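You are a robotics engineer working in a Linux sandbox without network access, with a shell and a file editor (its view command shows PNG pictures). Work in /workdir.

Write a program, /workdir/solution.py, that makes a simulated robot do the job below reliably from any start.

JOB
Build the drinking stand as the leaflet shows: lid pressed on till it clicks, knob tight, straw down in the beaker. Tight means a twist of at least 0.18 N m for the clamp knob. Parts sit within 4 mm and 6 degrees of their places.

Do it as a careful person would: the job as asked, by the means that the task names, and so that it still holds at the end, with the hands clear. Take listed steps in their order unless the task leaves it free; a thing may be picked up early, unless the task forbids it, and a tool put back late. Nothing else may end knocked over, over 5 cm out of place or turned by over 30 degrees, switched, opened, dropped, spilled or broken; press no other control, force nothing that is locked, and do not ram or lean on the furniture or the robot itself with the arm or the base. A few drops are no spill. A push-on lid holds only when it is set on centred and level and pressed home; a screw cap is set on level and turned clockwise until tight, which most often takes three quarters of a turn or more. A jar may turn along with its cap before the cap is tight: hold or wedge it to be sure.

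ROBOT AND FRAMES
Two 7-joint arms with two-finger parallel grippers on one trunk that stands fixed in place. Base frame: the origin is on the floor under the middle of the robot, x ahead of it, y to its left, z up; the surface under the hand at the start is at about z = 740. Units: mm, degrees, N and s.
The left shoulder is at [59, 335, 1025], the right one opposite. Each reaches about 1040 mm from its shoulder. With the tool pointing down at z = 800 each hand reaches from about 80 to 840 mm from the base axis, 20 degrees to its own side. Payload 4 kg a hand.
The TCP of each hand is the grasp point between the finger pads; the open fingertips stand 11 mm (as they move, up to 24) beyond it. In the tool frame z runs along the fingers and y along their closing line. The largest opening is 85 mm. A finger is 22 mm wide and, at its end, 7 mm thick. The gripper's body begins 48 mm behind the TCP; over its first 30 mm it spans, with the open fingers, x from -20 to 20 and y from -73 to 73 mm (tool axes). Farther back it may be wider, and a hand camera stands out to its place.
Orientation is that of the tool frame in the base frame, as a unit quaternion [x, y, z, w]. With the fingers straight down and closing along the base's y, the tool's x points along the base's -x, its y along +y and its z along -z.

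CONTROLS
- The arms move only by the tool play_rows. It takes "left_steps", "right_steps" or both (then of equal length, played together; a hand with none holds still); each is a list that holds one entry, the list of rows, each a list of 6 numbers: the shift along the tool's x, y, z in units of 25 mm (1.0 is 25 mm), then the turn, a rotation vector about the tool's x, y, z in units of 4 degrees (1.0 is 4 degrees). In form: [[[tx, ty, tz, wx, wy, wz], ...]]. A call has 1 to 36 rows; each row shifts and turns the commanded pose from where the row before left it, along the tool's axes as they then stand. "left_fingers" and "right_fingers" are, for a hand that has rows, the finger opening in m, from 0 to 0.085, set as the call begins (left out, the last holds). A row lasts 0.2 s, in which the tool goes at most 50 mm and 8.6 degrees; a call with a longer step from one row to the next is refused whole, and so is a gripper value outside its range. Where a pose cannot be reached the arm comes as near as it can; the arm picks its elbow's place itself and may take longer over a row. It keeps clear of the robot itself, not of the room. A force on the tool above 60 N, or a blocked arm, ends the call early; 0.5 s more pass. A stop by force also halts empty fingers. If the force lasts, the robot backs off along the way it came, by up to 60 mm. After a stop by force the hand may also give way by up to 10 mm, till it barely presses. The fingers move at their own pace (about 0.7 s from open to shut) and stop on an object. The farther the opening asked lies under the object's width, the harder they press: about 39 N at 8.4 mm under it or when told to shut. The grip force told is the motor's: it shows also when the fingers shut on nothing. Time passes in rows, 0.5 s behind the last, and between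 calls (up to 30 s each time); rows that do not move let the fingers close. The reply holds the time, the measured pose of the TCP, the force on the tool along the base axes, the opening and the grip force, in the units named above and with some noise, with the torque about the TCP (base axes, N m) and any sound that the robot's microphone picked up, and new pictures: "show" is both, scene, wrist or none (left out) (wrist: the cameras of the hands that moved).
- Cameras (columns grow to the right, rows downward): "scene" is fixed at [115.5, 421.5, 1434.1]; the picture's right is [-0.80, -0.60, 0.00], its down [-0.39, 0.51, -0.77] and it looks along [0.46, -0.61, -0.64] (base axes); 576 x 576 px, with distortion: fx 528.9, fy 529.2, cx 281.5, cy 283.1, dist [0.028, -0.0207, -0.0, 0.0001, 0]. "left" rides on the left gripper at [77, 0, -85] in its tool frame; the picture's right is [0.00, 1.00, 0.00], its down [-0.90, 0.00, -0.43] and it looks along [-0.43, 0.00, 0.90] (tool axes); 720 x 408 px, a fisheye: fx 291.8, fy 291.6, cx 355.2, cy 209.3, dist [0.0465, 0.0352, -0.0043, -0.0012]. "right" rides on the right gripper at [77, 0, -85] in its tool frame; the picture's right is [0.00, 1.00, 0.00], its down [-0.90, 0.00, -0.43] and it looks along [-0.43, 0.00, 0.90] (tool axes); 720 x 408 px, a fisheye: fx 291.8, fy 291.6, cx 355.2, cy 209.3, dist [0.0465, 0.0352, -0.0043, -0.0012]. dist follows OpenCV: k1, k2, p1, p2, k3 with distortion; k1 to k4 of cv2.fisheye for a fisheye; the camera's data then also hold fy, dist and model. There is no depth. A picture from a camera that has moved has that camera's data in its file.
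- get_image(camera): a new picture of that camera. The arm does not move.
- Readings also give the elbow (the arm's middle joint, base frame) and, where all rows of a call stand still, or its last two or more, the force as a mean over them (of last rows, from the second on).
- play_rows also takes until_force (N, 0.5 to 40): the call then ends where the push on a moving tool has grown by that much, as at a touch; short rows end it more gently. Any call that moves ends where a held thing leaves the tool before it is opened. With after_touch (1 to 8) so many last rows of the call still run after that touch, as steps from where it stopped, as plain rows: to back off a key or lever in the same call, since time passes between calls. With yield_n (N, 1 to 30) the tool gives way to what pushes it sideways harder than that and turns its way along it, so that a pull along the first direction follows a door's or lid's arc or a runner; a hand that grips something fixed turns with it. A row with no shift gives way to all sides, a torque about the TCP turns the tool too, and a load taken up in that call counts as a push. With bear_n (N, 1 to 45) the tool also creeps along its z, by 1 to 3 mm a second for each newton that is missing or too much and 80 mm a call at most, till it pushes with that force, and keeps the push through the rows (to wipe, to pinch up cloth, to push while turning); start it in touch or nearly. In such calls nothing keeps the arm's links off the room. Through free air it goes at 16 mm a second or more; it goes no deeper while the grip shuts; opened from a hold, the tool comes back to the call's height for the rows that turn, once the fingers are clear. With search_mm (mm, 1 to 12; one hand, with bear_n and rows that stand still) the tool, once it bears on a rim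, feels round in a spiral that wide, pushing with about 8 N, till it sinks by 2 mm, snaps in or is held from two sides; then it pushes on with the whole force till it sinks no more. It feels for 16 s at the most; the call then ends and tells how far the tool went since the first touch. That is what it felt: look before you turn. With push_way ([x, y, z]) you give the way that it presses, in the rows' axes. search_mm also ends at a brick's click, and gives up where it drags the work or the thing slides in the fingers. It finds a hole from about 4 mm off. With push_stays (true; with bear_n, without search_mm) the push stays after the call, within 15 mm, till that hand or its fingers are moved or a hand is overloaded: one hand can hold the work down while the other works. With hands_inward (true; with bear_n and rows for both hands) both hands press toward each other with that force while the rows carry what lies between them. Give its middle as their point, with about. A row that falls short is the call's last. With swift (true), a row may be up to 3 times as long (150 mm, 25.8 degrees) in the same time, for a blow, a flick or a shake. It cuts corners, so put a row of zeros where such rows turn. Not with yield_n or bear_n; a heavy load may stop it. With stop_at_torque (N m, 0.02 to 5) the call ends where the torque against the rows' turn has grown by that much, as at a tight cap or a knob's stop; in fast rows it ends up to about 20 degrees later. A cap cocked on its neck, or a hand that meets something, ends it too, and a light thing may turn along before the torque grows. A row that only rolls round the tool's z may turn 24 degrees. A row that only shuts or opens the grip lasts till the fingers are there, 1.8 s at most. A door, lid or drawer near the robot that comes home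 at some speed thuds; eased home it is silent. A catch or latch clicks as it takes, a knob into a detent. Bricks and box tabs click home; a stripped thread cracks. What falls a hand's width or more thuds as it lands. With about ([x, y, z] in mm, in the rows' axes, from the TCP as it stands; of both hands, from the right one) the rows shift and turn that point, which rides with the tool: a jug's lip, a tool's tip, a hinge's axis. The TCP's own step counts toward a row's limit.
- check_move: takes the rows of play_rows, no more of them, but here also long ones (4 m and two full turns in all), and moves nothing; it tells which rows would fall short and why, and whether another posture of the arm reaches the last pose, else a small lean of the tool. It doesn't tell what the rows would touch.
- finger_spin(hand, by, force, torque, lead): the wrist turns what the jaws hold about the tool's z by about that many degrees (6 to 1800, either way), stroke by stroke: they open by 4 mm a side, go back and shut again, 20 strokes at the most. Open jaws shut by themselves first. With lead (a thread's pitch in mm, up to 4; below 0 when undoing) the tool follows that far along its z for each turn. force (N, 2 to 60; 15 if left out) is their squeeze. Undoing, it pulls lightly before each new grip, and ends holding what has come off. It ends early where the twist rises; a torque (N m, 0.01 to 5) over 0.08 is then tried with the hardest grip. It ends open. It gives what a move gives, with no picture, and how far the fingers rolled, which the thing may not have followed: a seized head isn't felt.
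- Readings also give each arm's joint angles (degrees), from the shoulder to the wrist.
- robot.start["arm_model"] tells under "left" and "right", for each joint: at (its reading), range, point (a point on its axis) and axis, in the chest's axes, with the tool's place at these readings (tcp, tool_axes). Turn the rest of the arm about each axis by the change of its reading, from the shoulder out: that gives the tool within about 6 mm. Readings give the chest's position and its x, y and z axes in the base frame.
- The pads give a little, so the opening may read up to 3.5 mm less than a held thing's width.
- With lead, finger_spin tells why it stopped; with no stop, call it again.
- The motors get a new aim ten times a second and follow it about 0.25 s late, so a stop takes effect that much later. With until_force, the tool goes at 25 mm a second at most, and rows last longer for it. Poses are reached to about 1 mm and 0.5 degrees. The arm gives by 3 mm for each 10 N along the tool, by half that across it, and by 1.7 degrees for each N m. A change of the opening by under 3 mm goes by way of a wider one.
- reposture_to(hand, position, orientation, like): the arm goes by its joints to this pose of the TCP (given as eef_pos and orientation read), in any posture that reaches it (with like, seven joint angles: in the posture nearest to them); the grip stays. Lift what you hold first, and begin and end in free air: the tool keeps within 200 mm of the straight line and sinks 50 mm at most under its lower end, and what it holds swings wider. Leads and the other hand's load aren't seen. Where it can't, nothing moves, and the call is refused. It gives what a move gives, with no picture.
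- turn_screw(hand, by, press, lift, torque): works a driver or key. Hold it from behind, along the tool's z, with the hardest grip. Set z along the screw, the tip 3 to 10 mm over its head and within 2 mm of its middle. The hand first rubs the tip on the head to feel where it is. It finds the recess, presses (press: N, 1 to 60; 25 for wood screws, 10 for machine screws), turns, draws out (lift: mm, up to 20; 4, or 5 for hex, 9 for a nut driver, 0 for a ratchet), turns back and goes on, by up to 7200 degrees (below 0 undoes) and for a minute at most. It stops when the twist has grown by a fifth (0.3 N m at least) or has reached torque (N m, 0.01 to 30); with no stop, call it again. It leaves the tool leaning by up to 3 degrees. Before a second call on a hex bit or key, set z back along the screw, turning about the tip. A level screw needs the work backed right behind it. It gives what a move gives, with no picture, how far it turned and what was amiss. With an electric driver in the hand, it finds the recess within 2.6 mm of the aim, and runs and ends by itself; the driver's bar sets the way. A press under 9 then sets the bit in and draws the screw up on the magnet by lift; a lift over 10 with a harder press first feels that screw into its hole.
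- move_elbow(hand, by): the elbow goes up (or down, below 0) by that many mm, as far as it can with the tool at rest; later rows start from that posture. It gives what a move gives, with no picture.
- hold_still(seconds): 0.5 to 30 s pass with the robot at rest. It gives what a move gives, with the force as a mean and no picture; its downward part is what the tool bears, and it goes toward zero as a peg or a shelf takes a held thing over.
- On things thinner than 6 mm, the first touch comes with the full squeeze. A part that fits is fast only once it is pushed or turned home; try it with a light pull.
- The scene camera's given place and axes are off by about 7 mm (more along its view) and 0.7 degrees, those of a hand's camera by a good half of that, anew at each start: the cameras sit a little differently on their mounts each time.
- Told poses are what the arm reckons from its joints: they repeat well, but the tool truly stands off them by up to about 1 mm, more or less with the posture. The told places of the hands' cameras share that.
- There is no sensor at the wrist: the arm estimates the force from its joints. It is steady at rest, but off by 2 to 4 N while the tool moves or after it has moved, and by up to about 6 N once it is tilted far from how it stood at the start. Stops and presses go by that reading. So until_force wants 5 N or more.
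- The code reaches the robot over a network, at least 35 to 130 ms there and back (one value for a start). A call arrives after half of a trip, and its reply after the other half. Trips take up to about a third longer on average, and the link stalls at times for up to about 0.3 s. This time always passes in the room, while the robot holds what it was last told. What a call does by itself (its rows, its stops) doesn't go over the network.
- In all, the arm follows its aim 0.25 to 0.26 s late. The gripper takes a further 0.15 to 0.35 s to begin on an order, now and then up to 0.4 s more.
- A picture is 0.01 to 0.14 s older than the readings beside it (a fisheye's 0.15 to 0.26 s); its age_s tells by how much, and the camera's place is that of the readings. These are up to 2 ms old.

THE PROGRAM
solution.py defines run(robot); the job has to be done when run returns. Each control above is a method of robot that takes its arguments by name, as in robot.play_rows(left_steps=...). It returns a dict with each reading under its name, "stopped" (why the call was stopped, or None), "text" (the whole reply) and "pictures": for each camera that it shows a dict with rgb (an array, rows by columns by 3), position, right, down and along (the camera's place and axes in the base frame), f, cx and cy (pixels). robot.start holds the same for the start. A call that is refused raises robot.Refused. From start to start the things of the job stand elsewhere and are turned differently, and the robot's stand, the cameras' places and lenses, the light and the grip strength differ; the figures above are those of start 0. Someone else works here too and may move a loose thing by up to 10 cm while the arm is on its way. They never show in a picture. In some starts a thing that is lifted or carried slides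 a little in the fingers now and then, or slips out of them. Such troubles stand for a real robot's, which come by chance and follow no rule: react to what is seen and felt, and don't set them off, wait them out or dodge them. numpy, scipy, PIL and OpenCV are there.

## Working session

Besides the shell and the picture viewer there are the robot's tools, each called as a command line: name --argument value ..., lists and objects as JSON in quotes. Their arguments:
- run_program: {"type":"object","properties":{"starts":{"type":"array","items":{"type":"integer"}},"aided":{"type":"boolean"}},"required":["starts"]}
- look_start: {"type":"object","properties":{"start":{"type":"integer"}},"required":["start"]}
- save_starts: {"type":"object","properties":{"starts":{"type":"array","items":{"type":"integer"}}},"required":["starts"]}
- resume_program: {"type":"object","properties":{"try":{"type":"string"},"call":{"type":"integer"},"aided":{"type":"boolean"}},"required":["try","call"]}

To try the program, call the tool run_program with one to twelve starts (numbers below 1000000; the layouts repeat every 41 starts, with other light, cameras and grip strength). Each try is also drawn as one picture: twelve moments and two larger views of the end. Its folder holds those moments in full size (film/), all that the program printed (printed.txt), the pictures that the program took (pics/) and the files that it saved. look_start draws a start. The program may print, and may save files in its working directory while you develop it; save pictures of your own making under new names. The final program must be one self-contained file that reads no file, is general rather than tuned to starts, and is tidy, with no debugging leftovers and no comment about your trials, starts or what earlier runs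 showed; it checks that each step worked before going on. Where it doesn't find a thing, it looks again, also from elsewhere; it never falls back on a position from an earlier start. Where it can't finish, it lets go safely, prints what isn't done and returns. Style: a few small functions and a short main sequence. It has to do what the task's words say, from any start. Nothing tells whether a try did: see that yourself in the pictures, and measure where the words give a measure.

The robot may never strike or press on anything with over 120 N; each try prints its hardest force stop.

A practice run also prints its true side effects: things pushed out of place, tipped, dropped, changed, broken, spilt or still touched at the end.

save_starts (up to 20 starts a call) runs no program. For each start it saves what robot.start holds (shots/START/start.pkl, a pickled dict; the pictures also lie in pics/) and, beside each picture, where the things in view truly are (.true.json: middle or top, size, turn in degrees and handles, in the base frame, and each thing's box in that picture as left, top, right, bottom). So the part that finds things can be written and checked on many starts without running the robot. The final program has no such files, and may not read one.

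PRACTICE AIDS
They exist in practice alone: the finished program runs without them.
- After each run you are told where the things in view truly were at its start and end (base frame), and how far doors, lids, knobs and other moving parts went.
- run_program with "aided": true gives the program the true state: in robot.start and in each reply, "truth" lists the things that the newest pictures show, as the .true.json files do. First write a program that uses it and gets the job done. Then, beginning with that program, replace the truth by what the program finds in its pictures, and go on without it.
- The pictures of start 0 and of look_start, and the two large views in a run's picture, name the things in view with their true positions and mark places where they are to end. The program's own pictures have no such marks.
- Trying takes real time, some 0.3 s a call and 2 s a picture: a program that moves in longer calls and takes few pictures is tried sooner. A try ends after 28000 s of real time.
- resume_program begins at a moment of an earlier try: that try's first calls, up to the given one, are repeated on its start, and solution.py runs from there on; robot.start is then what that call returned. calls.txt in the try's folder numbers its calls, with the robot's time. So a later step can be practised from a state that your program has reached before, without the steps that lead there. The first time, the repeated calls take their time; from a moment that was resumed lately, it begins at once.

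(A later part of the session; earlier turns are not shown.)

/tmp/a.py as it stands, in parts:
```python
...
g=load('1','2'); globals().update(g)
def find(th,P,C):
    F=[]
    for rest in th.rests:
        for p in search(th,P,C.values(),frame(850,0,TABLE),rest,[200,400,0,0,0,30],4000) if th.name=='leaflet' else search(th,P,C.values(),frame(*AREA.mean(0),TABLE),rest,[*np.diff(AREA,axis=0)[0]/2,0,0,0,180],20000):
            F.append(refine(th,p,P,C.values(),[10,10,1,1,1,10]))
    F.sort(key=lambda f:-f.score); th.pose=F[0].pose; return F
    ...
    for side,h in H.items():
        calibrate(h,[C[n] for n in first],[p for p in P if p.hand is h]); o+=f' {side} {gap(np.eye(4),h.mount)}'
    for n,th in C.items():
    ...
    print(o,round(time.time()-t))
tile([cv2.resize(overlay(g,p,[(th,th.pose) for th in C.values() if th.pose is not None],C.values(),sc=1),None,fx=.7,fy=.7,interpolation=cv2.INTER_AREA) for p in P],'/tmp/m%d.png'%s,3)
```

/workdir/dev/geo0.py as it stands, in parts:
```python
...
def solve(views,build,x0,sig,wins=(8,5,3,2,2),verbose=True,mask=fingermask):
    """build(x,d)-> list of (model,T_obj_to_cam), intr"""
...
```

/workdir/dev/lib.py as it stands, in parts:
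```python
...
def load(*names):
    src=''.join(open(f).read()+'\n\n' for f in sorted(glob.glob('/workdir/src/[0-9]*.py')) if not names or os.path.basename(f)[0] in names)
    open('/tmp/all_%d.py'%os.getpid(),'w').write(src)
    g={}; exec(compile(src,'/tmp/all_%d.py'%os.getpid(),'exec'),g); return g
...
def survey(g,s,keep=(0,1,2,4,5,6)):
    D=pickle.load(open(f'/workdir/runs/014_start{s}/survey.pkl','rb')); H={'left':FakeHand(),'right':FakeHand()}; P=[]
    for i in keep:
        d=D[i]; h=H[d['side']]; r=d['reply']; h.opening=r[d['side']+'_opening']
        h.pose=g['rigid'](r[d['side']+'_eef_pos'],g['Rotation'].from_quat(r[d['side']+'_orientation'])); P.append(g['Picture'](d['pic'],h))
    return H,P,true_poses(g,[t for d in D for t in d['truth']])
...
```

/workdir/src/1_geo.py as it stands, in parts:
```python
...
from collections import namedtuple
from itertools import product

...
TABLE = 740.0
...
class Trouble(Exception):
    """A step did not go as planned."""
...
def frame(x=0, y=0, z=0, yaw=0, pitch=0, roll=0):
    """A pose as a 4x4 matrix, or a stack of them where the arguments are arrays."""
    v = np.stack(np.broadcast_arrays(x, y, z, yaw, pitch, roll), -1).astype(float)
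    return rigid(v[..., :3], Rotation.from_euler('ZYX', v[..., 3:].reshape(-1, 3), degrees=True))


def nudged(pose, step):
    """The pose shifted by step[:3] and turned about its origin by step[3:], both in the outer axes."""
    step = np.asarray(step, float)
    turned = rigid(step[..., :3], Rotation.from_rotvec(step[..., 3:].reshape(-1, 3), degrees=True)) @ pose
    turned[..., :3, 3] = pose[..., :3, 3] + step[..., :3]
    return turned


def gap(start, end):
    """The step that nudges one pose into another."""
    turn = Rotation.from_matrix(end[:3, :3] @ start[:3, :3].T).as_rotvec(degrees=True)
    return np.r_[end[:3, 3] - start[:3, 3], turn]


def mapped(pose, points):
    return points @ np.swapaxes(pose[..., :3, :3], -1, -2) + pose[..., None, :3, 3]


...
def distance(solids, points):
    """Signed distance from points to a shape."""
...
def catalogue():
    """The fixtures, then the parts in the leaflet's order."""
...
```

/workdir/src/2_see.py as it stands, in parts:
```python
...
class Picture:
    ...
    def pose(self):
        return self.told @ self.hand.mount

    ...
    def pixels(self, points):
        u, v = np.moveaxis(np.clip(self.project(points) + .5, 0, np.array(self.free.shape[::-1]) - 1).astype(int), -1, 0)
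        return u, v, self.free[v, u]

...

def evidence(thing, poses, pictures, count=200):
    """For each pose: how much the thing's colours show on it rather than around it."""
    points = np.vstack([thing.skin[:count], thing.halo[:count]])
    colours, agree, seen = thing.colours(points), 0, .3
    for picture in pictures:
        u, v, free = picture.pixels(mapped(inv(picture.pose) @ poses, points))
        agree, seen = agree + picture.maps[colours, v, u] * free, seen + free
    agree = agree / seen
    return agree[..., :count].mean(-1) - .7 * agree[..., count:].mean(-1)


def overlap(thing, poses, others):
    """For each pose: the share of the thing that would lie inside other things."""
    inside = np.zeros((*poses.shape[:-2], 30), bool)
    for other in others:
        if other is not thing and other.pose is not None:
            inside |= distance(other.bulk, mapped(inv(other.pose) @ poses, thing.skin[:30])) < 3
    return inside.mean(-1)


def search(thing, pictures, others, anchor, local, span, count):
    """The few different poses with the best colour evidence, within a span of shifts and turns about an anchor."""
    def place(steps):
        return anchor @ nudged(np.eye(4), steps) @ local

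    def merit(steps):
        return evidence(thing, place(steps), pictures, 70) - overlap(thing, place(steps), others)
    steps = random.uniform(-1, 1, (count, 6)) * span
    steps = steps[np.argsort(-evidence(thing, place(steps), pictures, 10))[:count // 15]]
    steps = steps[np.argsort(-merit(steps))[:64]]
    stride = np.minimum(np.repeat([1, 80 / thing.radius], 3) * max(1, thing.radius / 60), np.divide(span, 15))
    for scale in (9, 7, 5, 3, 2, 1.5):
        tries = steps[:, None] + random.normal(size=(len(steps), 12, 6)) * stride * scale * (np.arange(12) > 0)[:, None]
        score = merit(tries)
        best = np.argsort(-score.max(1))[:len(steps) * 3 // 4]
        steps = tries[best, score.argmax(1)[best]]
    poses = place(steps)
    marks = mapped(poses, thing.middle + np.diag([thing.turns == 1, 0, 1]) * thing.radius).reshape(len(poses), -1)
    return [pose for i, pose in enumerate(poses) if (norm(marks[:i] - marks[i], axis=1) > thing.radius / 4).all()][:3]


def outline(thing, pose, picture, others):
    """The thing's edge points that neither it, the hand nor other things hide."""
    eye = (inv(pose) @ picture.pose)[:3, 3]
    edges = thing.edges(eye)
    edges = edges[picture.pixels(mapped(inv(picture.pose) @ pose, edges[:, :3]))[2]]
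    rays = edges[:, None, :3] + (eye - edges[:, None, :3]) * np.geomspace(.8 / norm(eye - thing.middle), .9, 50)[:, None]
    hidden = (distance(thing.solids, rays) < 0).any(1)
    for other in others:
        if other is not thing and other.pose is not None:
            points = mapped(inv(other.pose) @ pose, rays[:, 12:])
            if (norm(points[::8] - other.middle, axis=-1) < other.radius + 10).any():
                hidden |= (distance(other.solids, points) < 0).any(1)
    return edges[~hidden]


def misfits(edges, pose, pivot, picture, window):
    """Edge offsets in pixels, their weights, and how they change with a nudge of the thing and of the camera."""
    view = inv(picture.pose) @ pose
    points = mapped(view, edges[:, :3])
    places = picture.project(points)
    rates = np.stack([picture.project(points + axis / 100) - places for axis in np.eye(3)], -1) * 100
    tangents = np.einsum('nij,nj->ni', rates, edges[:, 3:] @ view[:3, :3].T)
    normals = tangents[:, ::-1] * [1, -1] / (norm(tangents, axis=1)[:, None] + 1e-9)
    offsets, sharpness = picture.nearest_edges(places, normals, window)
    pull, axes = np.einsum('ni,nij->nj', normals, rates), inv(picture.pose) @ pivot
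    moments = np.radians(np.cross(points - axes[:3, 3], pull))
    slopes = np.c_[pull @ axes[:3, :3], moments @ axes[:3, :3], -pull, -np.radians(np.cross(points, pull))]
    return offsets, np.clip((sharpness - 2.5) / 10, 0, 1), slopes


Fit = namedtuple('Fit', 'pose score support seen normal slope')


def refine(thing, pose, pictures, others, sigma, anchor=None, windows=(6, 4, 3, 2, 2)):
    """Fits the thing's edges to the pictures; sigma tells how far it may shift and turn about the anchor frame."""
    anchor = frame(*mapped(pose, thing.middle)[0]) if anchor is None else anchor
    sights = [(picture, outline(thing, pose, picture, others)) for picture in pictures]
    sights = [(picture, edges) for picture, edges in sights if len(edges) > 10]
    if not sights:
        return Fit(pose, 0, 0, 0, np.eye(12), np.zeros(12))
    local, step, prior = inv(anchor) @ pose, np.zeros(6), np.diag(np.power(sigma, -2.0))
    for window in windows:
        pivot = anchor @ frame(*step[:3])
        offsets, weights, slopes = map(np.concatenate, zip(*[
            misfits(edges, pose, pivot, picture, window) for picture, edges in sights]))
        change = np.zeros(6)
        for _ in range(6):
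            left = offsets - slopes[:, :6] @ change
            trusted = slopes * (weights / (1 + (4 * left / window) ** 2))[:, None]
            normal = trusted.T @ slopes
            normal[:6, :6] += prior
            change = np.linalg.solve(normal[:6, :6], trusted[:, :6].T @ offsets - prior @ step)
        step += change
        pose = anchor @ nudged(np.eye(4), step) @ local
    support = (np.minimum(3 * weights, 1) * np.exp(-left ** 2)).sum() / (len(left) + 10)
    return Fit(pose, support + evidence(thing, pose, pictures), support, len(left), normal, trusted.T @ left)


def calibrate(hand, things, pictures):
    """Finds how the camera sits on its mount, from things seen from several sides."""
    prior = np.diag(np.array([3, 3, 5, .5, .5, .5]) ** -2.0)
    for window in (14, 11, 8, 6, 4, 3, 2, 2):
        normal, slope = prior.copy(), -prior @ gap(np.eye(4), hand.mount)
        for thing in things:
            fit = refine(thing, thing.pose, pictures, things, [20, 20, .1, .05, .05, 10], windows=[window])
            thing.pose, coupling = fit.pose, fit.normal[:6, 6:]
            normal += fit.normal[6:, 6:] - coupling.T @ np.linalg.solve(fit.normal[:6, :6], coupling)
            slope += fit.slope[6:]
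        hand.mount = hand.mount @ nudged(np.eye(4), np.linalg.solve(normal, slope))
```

View /tmp/m4.png

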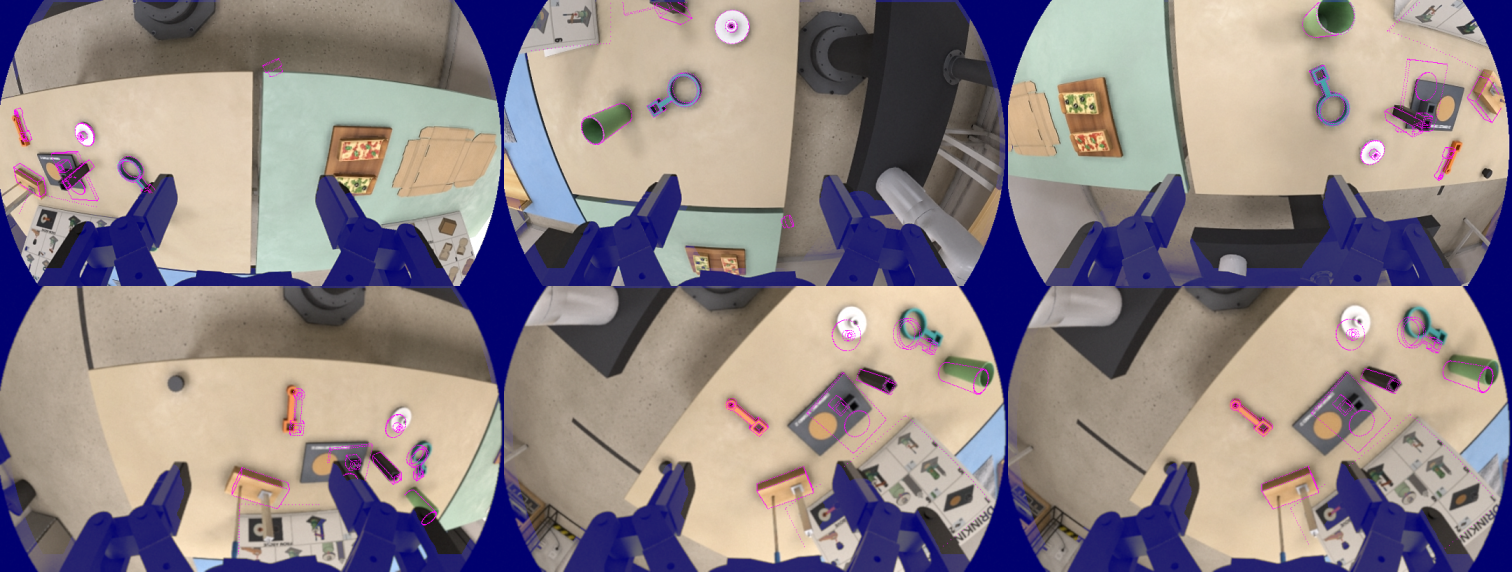

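```bash
cd /workdir && cat > /tmp/b.py <<'E'
import sys; sys.path.insert(0,'dev')
from lib import *
g=load('1','2'); globals().update(g)
for s in map(int,sys.argv[1:]):
    C=catalogue(); H,P,TP=survey(g,s,keep=(0,1,2,4,5,6)); th=[C[n] for n in ('base','ring','guide','lid','beaker','block','spacer') if n in TP]
    for t in th: t.pose=TP[t.name]
    for p in P:
        h=p.hand; best=None
        # colour climb on mount
        x=np.zeros(6); sc=-9
        def ev(x):
            h.mount=nudged(np.eye(4),x); return sum(evidence(t,t.pose,[p],60) for t in th)
        for i in range(300):
            y=x+random.normal(size=6)*[0,0,0,1,1,1]*(2 if i<60 else .4); e=ev(y)
            if e>sc: x,sc=y,e
        ev(x)
        for w in (8,6,4,3,2,2,2):
            N=np.diag(np.array([5,5,8,3,3,3.])**-2); b=-N@gap(np.eye(4),h.mount); sup=[]
            for t in th:
                f=refine(t,t.pose,[p],th,[.5,.5,.01,.01,.01,.4],windows=[w]); K=f.normal[:6,6:]
                N+=f.normal[6:,6:]-K.T@np.linalg.solve(f.normal[:6,:6],K); b+=f.slope[6:]
                if f.seen>60: sup.append(f.support)
            h.mount=h.mount@nudged(np.eye(4),np.linalg.solve(N,b))
        print(s,'L' if h is H['left'] else 'R',gap(np.eye(4),h.mount).round(1),np.mean(sup).round(2),len(sup),end='   ' if P.index(p)%3<2 else '\n')
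E
python3 /tmp/b.py 4 2 7 > /tmp/o1 & python3 /tmp/b.py 6 1 8 > /tmp/o2; wait; cat /tmp/o1 /tmp/o2; grep -h "^right go" runs/014_start4/printed.txt | cut -c1-260 | head -6
```

```text
4 L [ 3.9  1.5 -3.8 -0.4  0.2 -0.4] 0.71 6   4 L [ 1.4  1.9 -0.8 -0.6  0.3 -0.4] 0.77 4   4 L [ 1.9  5.2  0.8 -0.2 -0.1 -0.4] 0.79 7
4 R [-5.2  3.6 -0.3 -0.1 -0.3  0.1] 0.6 7   4 R [-6.4  3.4 -0.1 -0.2 -0.2  0.2] 0.64 7   4 R [-5.5  4.4 -0.5 -0.1 -0.3  0.2] 0.64 7
2 L [ 1.2  4.4 -1.   0.3  0.   0. ] 0.75 7   2 L [ 1.3  1.9 -0.5  0.2 -0.1  0.1] 0.75 5   2 L [ 1.8  4.2 -0.7  0.3 -0.2  0.1] 0.74 7
2 R [ 2.2  3.9  0.9  0.5 -0.6  0.4] 0.62 7   2 R [-0.6  1.6  3.   0.3 -0.1  0.4] 0.61 4   2 R [-0.4  1.4  3.1  0.3 -0.1  0.4] 0.62 4
7 L [-0.5 -0.1 -8.1 -0.1  0.7  0.1] 0.74 6   7 L [-2.1  0.3 -0.9 -0.1  0.4  0.1] 0.73 4   7 L [-2.2  0.8  0.7 -0.1  0.2  0.2] 0.79 7
7 R [ 6.6  0.5 -1.3 -0.6 -0.1 -0.1] 0.72 7   7 R [ 2.9 -0.9  0.6 -0.8  0.2 -0.1] 0.75 6   7 R [ 3.2 -1.1  0.5 -0.9  0.3 -0. ] 0.74 6
6 L [ 2.3 -4.3  1.1 -0.3 -0.7 -0.2] 0.64 7   6 L [ 1.1  0.5 -0.9  0.4 -0.5 -0. ] 0.66 5   6 L [-0.5 -1.  -0.9  0.2 -0.4 -0. ] 0.65 7
6 R [-1.2 -2.3 -6.3 -0.5  0.2  0.2] 0.67 7   6 R [-1.3  4.  -3.3 -0.1  0.4  0.2] 0.73 5   6 R [-0.9  4.6 -4.3  0.2  0.7  0.4] 0.64 7
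1 L [ 1.7  2.8 -2.7  0.7  0.1  0.3] 0.74 7   1 L [-0.6  0.4 -1.   0.4  0.1  0.4] 0.75 6   1 L [ 0.7  2.3 -6.8  0.6 -0.4  0.3] 0.67 7
1 R [  1.7  -0.6 -14.8   0.2  -0.4  -0.4] 0.73 7   1 R [ 0.5  2.2 -7.2  0.4  0.  -0.5] 0.86 3   1 R [ -0.7   0.1 -11.5   0.    0.5  -0.3] 0.73 7
8 L [6.4 2.4 2.7 0.3 0.  0. ] 0.67 7   8 L [2.8 1.8 3.  0.2 0.3 0.2] 0.71 5   8 L [3.5 0.2 4.2 0.1 0.  0. ] 0.68 7
8 R [ 0.9  1.1  1.7  0.2 -0.1  0.3] 0.74 7   8 R [-0.3  2.6  2.9  0.4 -0.2  0.1] 0.79 4   8 R [-2.3  4.   3.1  0.3  0.   0.2] 0.72 7
right go [ 424.5 -461.1 1067.7] err [0.1 0.2 0. ] [0. 0. 0.] F [1.5, 1.9, -1.0] M [-0.2, 0.26, 0.05] op 85.0 0.0  
right go [ 349.7 -469.7 1100.1] err [-0.3  0.3  0.1] [ 0.1 -0.2  0. ] F [1.1, 1.7, -0.2] M [-0.16, 0.15, 0.08] op 85.0 0.1  
right go [ 400.5 -399.2 1069.8] err [ 0.5  0.8 -0.2] [-0.1  0.1 -0.1] F [0.2, 0.0, -1.2] M [0.06, -0.03, 0.14] op 85.0 0.0  
right go [ 426.9 -242.1 1070.4] err [ -23.1 -142.1    0.4] [ 0.  -0.3 42.6] F [-0.7, 1.5, 0.1] M [-0.18, -0.01, 0.24] op 85.0 0.1  ['right hand out of reach, approached as far as the arm can: row 7 (row 7: joint 6, 7 at its end (1 is at the shoulder); short by
right go [ 426.8 -241.8 1069.6] err [-193.2    8.2    9.6] [ -0.3  -0.3 132.1] F [-0.3, 2.4, -0.7] M [-0.31, -0.06, 0.16] op 85.0 0.0  ['right hand out of reach, approached as far as the arm can: row 1 (row 1: joint 6, 7 at its end (1 is at the shoulder); shor
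right go [ 559.9 -479.9 1059.7] err [-0.1  0.1 -0.3] [-0.2  0.3  0.3] F [0.1, 0.4, -0.3] M [-0.04, 0.01, 0.14] op 85.0 0.0  
```

```bash
cd /workdir && python3 - <<'E'
s=open('src/2_see.py').read()
a=s.index("def evidence("); b=s.index("def overlap(")
s=s[:a]+'''def hidden(points, eye, solids, first):
    """Which points have the shape between them and the eye, from a first distance on."""
    shares = np.geomspace(first / norm(eye - points, axis=1), .9, 50, axis=1)[..., None]
    return (distance(solids, points[:, None] + (eye - points)[:, None] * shares) < 0).any(1)


def covered(points, picture, others):
    """Which points in the base frame other things hide from the camera."""
    result, eye = np.zeros(len(points), bool), picture.pose[:3, 3]
    for other in others:
        sights, middle = points - eye, mapped(other.pose, other.middle)[0] - eye
        near = norm(np.cross(sights, middle), axis=1) < other.radius * norm(sights, axis=1)
        if near.any():
            result[near] |= hidden(mapped(inv(other.pose), points[near]), mapped(inv(other.pose), eye)[0], other.solids, 4)
    return result


def evidence(thing, poses, pictures, count, others=()):
    """For each pose: how much the thing's colours show on it rather than around it."""
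    points = np.vstack([thing.skin[:count], thing.halo[:count]])
    colours, agree, seen = thing.colours(points), 0, 0
    for picture in pictures:
        u, v, free = picture.pixels(mapped(inv(picture.pose) @ poses, points))
        if others:
            free = free & ~covered(mapped(poses, points), picture, others)
        agree, seen = agree + picture.maps[colours, v, u] * free, seen + free
    on, around = [(agree / (seen + .5))[..., part].mean(-1) / ((seen / (seen + .5))[..., part].mean(-1) + .06)
                  for part in (slice(count), slice(count, None))]
    return on - .7 * around


'''+s[b:]
s=s.replace("""        if other is not thing and other.pose is not None:
            inside |= distance(other.bulk, mapped(inv(other.pose) @ poses, thing.skin[:30])) < 3
""","""        inside |= distance(other.bulk, mapped(inv(other.pose) @ poses, thing.skin[:30])) < 0
""")
s=s.replace("""        score = merit(tries)
""","""        tries = np.clip(tries, np.multiply(span, -1.2), np.multiply(span, 1.2))
        score = merit(tries)
""")
a=s.index("def outline("); b=s.index("def misfits(")
s=s[:a]+'''def outline(thing, pose, picture, others):
    """The thing's edge points that neither it, the hand nor other things hide."""
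    eye = (inv(pose) @ picture.pose)[:3, 3]
    edges = thing.edges(eye)
    edges = edges[picture.pixels(mapped(inv(picture.pose) @ pose, edges[:, :3]))[2]]
    edges = edges[~hidden(edges[:, :3], eye, thing.solids, .8)]
    return edges[~covered(mapped(pose, edges[:, :3]), picture, others)]


'''+s[b:]
s=s.replace("Fit = namedtuple('Fit', 'pose score support seen normal slope')","Fit = namedtuple('Fit', 'pose score support seen drift')")
s=s.replace("return Fit(pose, 0, 0, 0, np.eye(12), np.zeros(12))","return Fit(pose, 0, 0, 0, None)")
s=s.replace("""            normal = trusted.T @ slopes
            normal[:6, :6] += prior
            change = np.linalg.solve(normal[:6, :6], trusted[:, :6].T @ offsets - prior @ step)
""","""            normal = trusted.T @ slopes[:, :6] + prior
            change = np.linalg.solve(normal, trusted.T @ offsets - prior @ step)
""").replace("trusted = slopes * (weights","trusted = slopes[:, :6] * (weights")
s=s.replace("    return Fit(pose, support + evidence(thing, pose, pictures), support, len(left), normal, trusted.T @ left)\n",
"""    score = support + evidence(thing, pose, pictures, 200, others)
    return Fit(pose, score, support, len(left), -np.linalg.solve(normal, trusted.T @ slopes[:, 6:]))
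""")
s=s.replace('''anchor=None, windows=(6, 4, 3, 2, 2)):
    """Fits the thing's edges to the pictures; sigma tells how far it may shift and turn about the anchor frame."""''','''anchor=None):
    """Fits the thing's edges to the pictures; sigma tells how far it may shift and turn about the anchor frame.

    The fit's drift is how the result would change with a nudge of the camera.
    """''').replace("for window in windows:","for window in (6, 4, 3, 2, 2):")
a=s.index("def calibrate(")
s=s[:a]+'''def calibrate(hand, pictures, things, others):
    """Sets the camera's place on its mount so that each thing shows at the same spot in all the pictures."""
    errors, drifts = [], []
    for thing in things:
        rest = [other for other in others if other is not thing]
        anchor = frame(*mapped(thing.pose, thing.middle)[0, :2], TABLE)
        fits = [refine(thing, search(thing, [picture], [], anchor, thing.rests[0], [25, 25, 0, 0, 0, 180], 2000)[0],
                       [picture], rest, [10, 10, .01, .01, .01, 10]) for picture in pictures]
        fits = [fit for fit in fits if fit.score > 1 and fit.seen > 70]
        for a, b in combinations(fits, 2):
            errors.append((mapped(a.pose, thing.middle) - mapped(b.pose, thing.middle))[0, :2] / np.sqrt(len(fits)))
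            drifts.append((a.drift - b.drift)[:2] / np.sqrt(len(fits)))
    if len(errors) < 3:
        raise Trouble(f'the {hand.side} camera sees too little')
    errors, drifts, step = np.concatenate(errors), np.vstack(drifts), np.zeros(6)
    prior = np.diag(np.array([3, 3, 5, .5, .5, .5]) ** -2.0)
    for scale in (30, 10, 5, 3, 2, 1.5, 1.5):
        trusted = drifts.T / (1 + ((errors + drifts @ step) / scale) ** 2)
        step = -np.linalg.solve(trusted @ drifts + prior, trusted @ errors + prior @ gap(np.eye(4), hand.mount))
    hand.mount = hand.mount @ nudged(np.eye(4), step)
'''
open('src/2_see.py','w').write(s)
s=open('src/1_geo.py').read()
s=s.replace("from itertools import product","from itertools import combinations, product")
open('src/1_geo.py','w').write(s)
s=open('/tmp/a.py').read()
s=s.replace("def find(th,P,C):\n","def find(th,P,C):\n    O=[o for o in C.values() if o is not th and o.pose is not None]\n").replace("th,P,C.values()","th,P,O").replace("th,p,P,C.values()","th,p,P,O")
s=s.replace("calibrate(h,[C[n] for n in first],[p for p in P if p.hand is h])","calibrate(h,[p for p in P if p.hand is h],[C[n] for n in first],[o for o in C.values() if o.pose is not None])")
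s=s.replace("th.pose is not None],C.values(),sc=1)","th.pose is not None],sc=1)")
open('/tmp/a.py','w').write(s)
E
python3 /tmp/a.py 0 1 2 3 4 > /tmp/o1 & python3 /tmp/a.py 5 6 7 8 9 > /tmp/o2; wait; cat /tmp/o1 /tmp/o2
```

```text
0 left [ 0.63 -0.55  2.86 -0.18 -0.2  -0.26] right [ 1.22  0.35 -0.78 -0.01 -0.16 -0.32]
 lea 1.3/0.8 e9.6 blo 1.2/0.0 e1.5 bas 1.2/1.1 e1.5 rin 1.4/0.8 e1.4 spa 1.2/0.8 e1.2 bea 1.2/0.6 e1.7 lid 1.3/0.0 e0.9 gui 1.3/0.9 e1.4 kno 1.4/1.1 e1.5 20
1 left [-0.09 -0.13  2.92  0.32 -0.01  0.28] right [ 2.23 -1.07 -2.73  0.1   0.02 -0.24]
 lea 1.0/0.6 e9.7 blo 1.3/1.3 e1.8 bas 1.1/0.0 e2.6 rin 1.3/0.5 e2.7 spa 1.1/0.6 e1.8 bea 1.2/0.6 e2.4 lid 1.3/0.0 e1.6 gui 1.2/1.1 e3.0 kno 1.3/1.1 e3.1 19
2 left [ 0.34  1.15  0.2   0.02  0.04 -0.18] right [-0.88  0.45 -0.42  0.11 -0.27  0.01]
 lea 1.1/0.6 e10.7 blo 1.2/1.2 e4.1 bas 1.1/1.0 e2.2 rin 1.3/0.7 e1.4 spa 1.0/0.9 e2.4 YAW-33 bea 1.2/0.5 e1.1 lid 1.3/0.0 e0.7 gui 1.3/0.9 e4.5 kno 1.3/1.1 e6.1 19
3 left [ 0.87  1.91  6.71  0.27  0.05 -0.33] right [ 0.89  6.04  1.16 -0.27 -0.29 -0.36]
 lea 0.8/0.6 e128.9 blo 1.3/1.3 e2.0 bas 1.2/0.0 e1.2 rin 1.2/0.7 e3.0 YAW3 spa 1.2/0.7 e1.2 bea 1.2/0.7 e1.8 lid 1.3/1.3 e0.8 gui 1.3/0.9 e0.8 kno 1.2/1.0 e2.9 17
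4 left [ 2.81  3.95  2.82 -0.22 -0.1  -0.2 ] right [-2.78  1.51  0.52 -0.44 -0.52  0.19]
 lea 1.1/0.0 enan blo 1.3/0.0 e1.6 bas 1.1/1.1 e0.2 rin 1.3/0.8 e1.6 spa 1.1/0.7 e1.1 YAW-43 bea 1.1/0.7 e1.2 lid 1.3/0.0 e0.3 gui 1.4/0.0 e0.6 kno 1.3/1.0 e0.7 20
5 left [-1.9  -0.42  0.96  0.05 -0.24 -0.09] right [ 3.46  1.53  5.11  0.01  0.18 -0.09]
 lea 0.8/0.7 e11.0 blo 1.4/0.0 e1.1 bas 1.2/0.0 e1.2 rin 1.5/0.9 e1.7 spa 1.3/0.6 e0.5 YAW-3 bea 1.2/0.7 e1.7 lid 1.4/0.0 e1.1 gui 1.4/0.9 e1.3 kno 1.4/1.1 e2.0 20
6 left [ 0.42 -2.52  1.87 -0.11 -0.46 -0.24] right [-1.01  0.77 -4.56 -0.2   0.45  0.26]
 lea 1.2/0.6 e12.8 blo 1.3/1.3 e2.4 bas 1.2/0.0 e1.9 rin 1.3/0.6 e1.6 spa 1.2/0.5 e2.6 bea 1.1/0.7 e2.3 lid 1.3/0.0 e2.1 gui 1.4/0.9 e2.2 kno 1.3/1.1 e2.0 18
7 left [-2.19  0.02  3.46 -0.2   0.23  0.1 ] right [ 2.41  1.6  -1.17 -0.57  0.36 -0.1 ]
 lea 1.3/0.0 enan blo 1.2/1.2 e0.8 bas 1.2/0.7 e1.1 rin 1.5/1.1 e2.0 spa 1.4/0.7 e2.2 bea 1.2/0.5 e2.4 lid 1.3/0.0 e3.7 gui 1.3/1.0 e3.0 kno 1.4/1.2 e1.6 20
8 left [ 3.8  -0.42  6.57 -0.01  0.1  -0.2 ] right [-0.39  3.17  3.68  0.32 -0.07  0.25]
 lea 0.7/0.6 e269.6 YAW-6 blo 1.2/1.1 e2.6 bas 1.2/0.7 e1.7 rin 1.4/0.8 e1.6 spa 1.3/0.7 e1.4 bea 1.2/0.6 e1.6 lid 1.3/0.0 e0.2 gui 1.3/0.9 e2.6 kno 1.4/1.1 e1.3 18
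9 left [-1.49  2.79  5.75 -0.2   0.18  0.18] right [-0.37 -2.09  2.19 -0.07  0.15  0.09]
 lea 1.4/0.0 e10.2 blo 1.3/1.3 e1.1 bas 1.1/0.5 e0.3 rin 1.4/1.1 e0.6 spa 1.1/0.6 e1.1 bea 1.2/0.7 e1.1 lid 1.4/0.0 e0.9 gui 1.4/0.9 e1.0 kno 0.9/0.8 e13.1 21
```

```bash
cd /workdir && cat > /tmp/b.py <<'E'
import sys; sys.path.insert(0,'dev')
from lib import *
g=load('1','2'); globals().update(g)
for s in (3,8,5,1):
    C=catalogue(); H,P,TP=survey(g,s); th=C['leaflet']
    T=refine(th,TP['leaflet'],P,[],[10,10,3,2,2,5]).pose
    print(s,gap(TP['leaflet'],T),T[:3,3],'true ev',evidence(th,T,P,200).round(2),end=' ')
    for k in range(2):
        print([(float(evidence(th,p,P,200).round(2)),int(norm(gap(p,T)[:3]))) for p in search(th,P,[],frame(850,0,TABLE),th.rests[0],[200,400,0,0,0,30],4000)],end=' ')
    print()
print(th.rests[0])
E
python3 /tmp/b.py
```

```text
3 [ 6.11 -1.82 -3.46  0.79 -0.48  0.54] [ 760.12 -193.32  869.54] true ev 0.46 [(0.45, 308), (0.47, 12), (0.41, 78)] [(0.49, 6), (0.36, 51), (0.39, 63)] 
8 [ 9.33  2.21  1.27 -0.67  1.11 -0.04] [786.77  54.25 874.27] true ev 0.51 [(0.51, 4), (0.42, 105), (0.44, 142)] [(0.5, 3), (0.43, 106), (0.32, 332)] 
5 [ 3.29 -2.56 -5.55 -1.07 -1.71 -0.22] [793.71 147.4  867.45] true ev 0.52 [(0.45, 53), (0.52, 5)] [(0.51, 9), (0.45, 51)] 
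1 [ 3.2  -0.71 -0.77  0.99 -0.36  0.85] [793.2   -7.2  872.23] true ev 0.54 [(0.51, 12), (0.4, 265), (0.32, 313)] [(0.54, 7), (0.36, 215)] 
[[  0.45   0.    -0.89   4.01]
 [  0.     1.     0.     0.  ]
 [  0.89   0.     0.45 130.51]
 [  0.     0.     0.     1.  ]]
```

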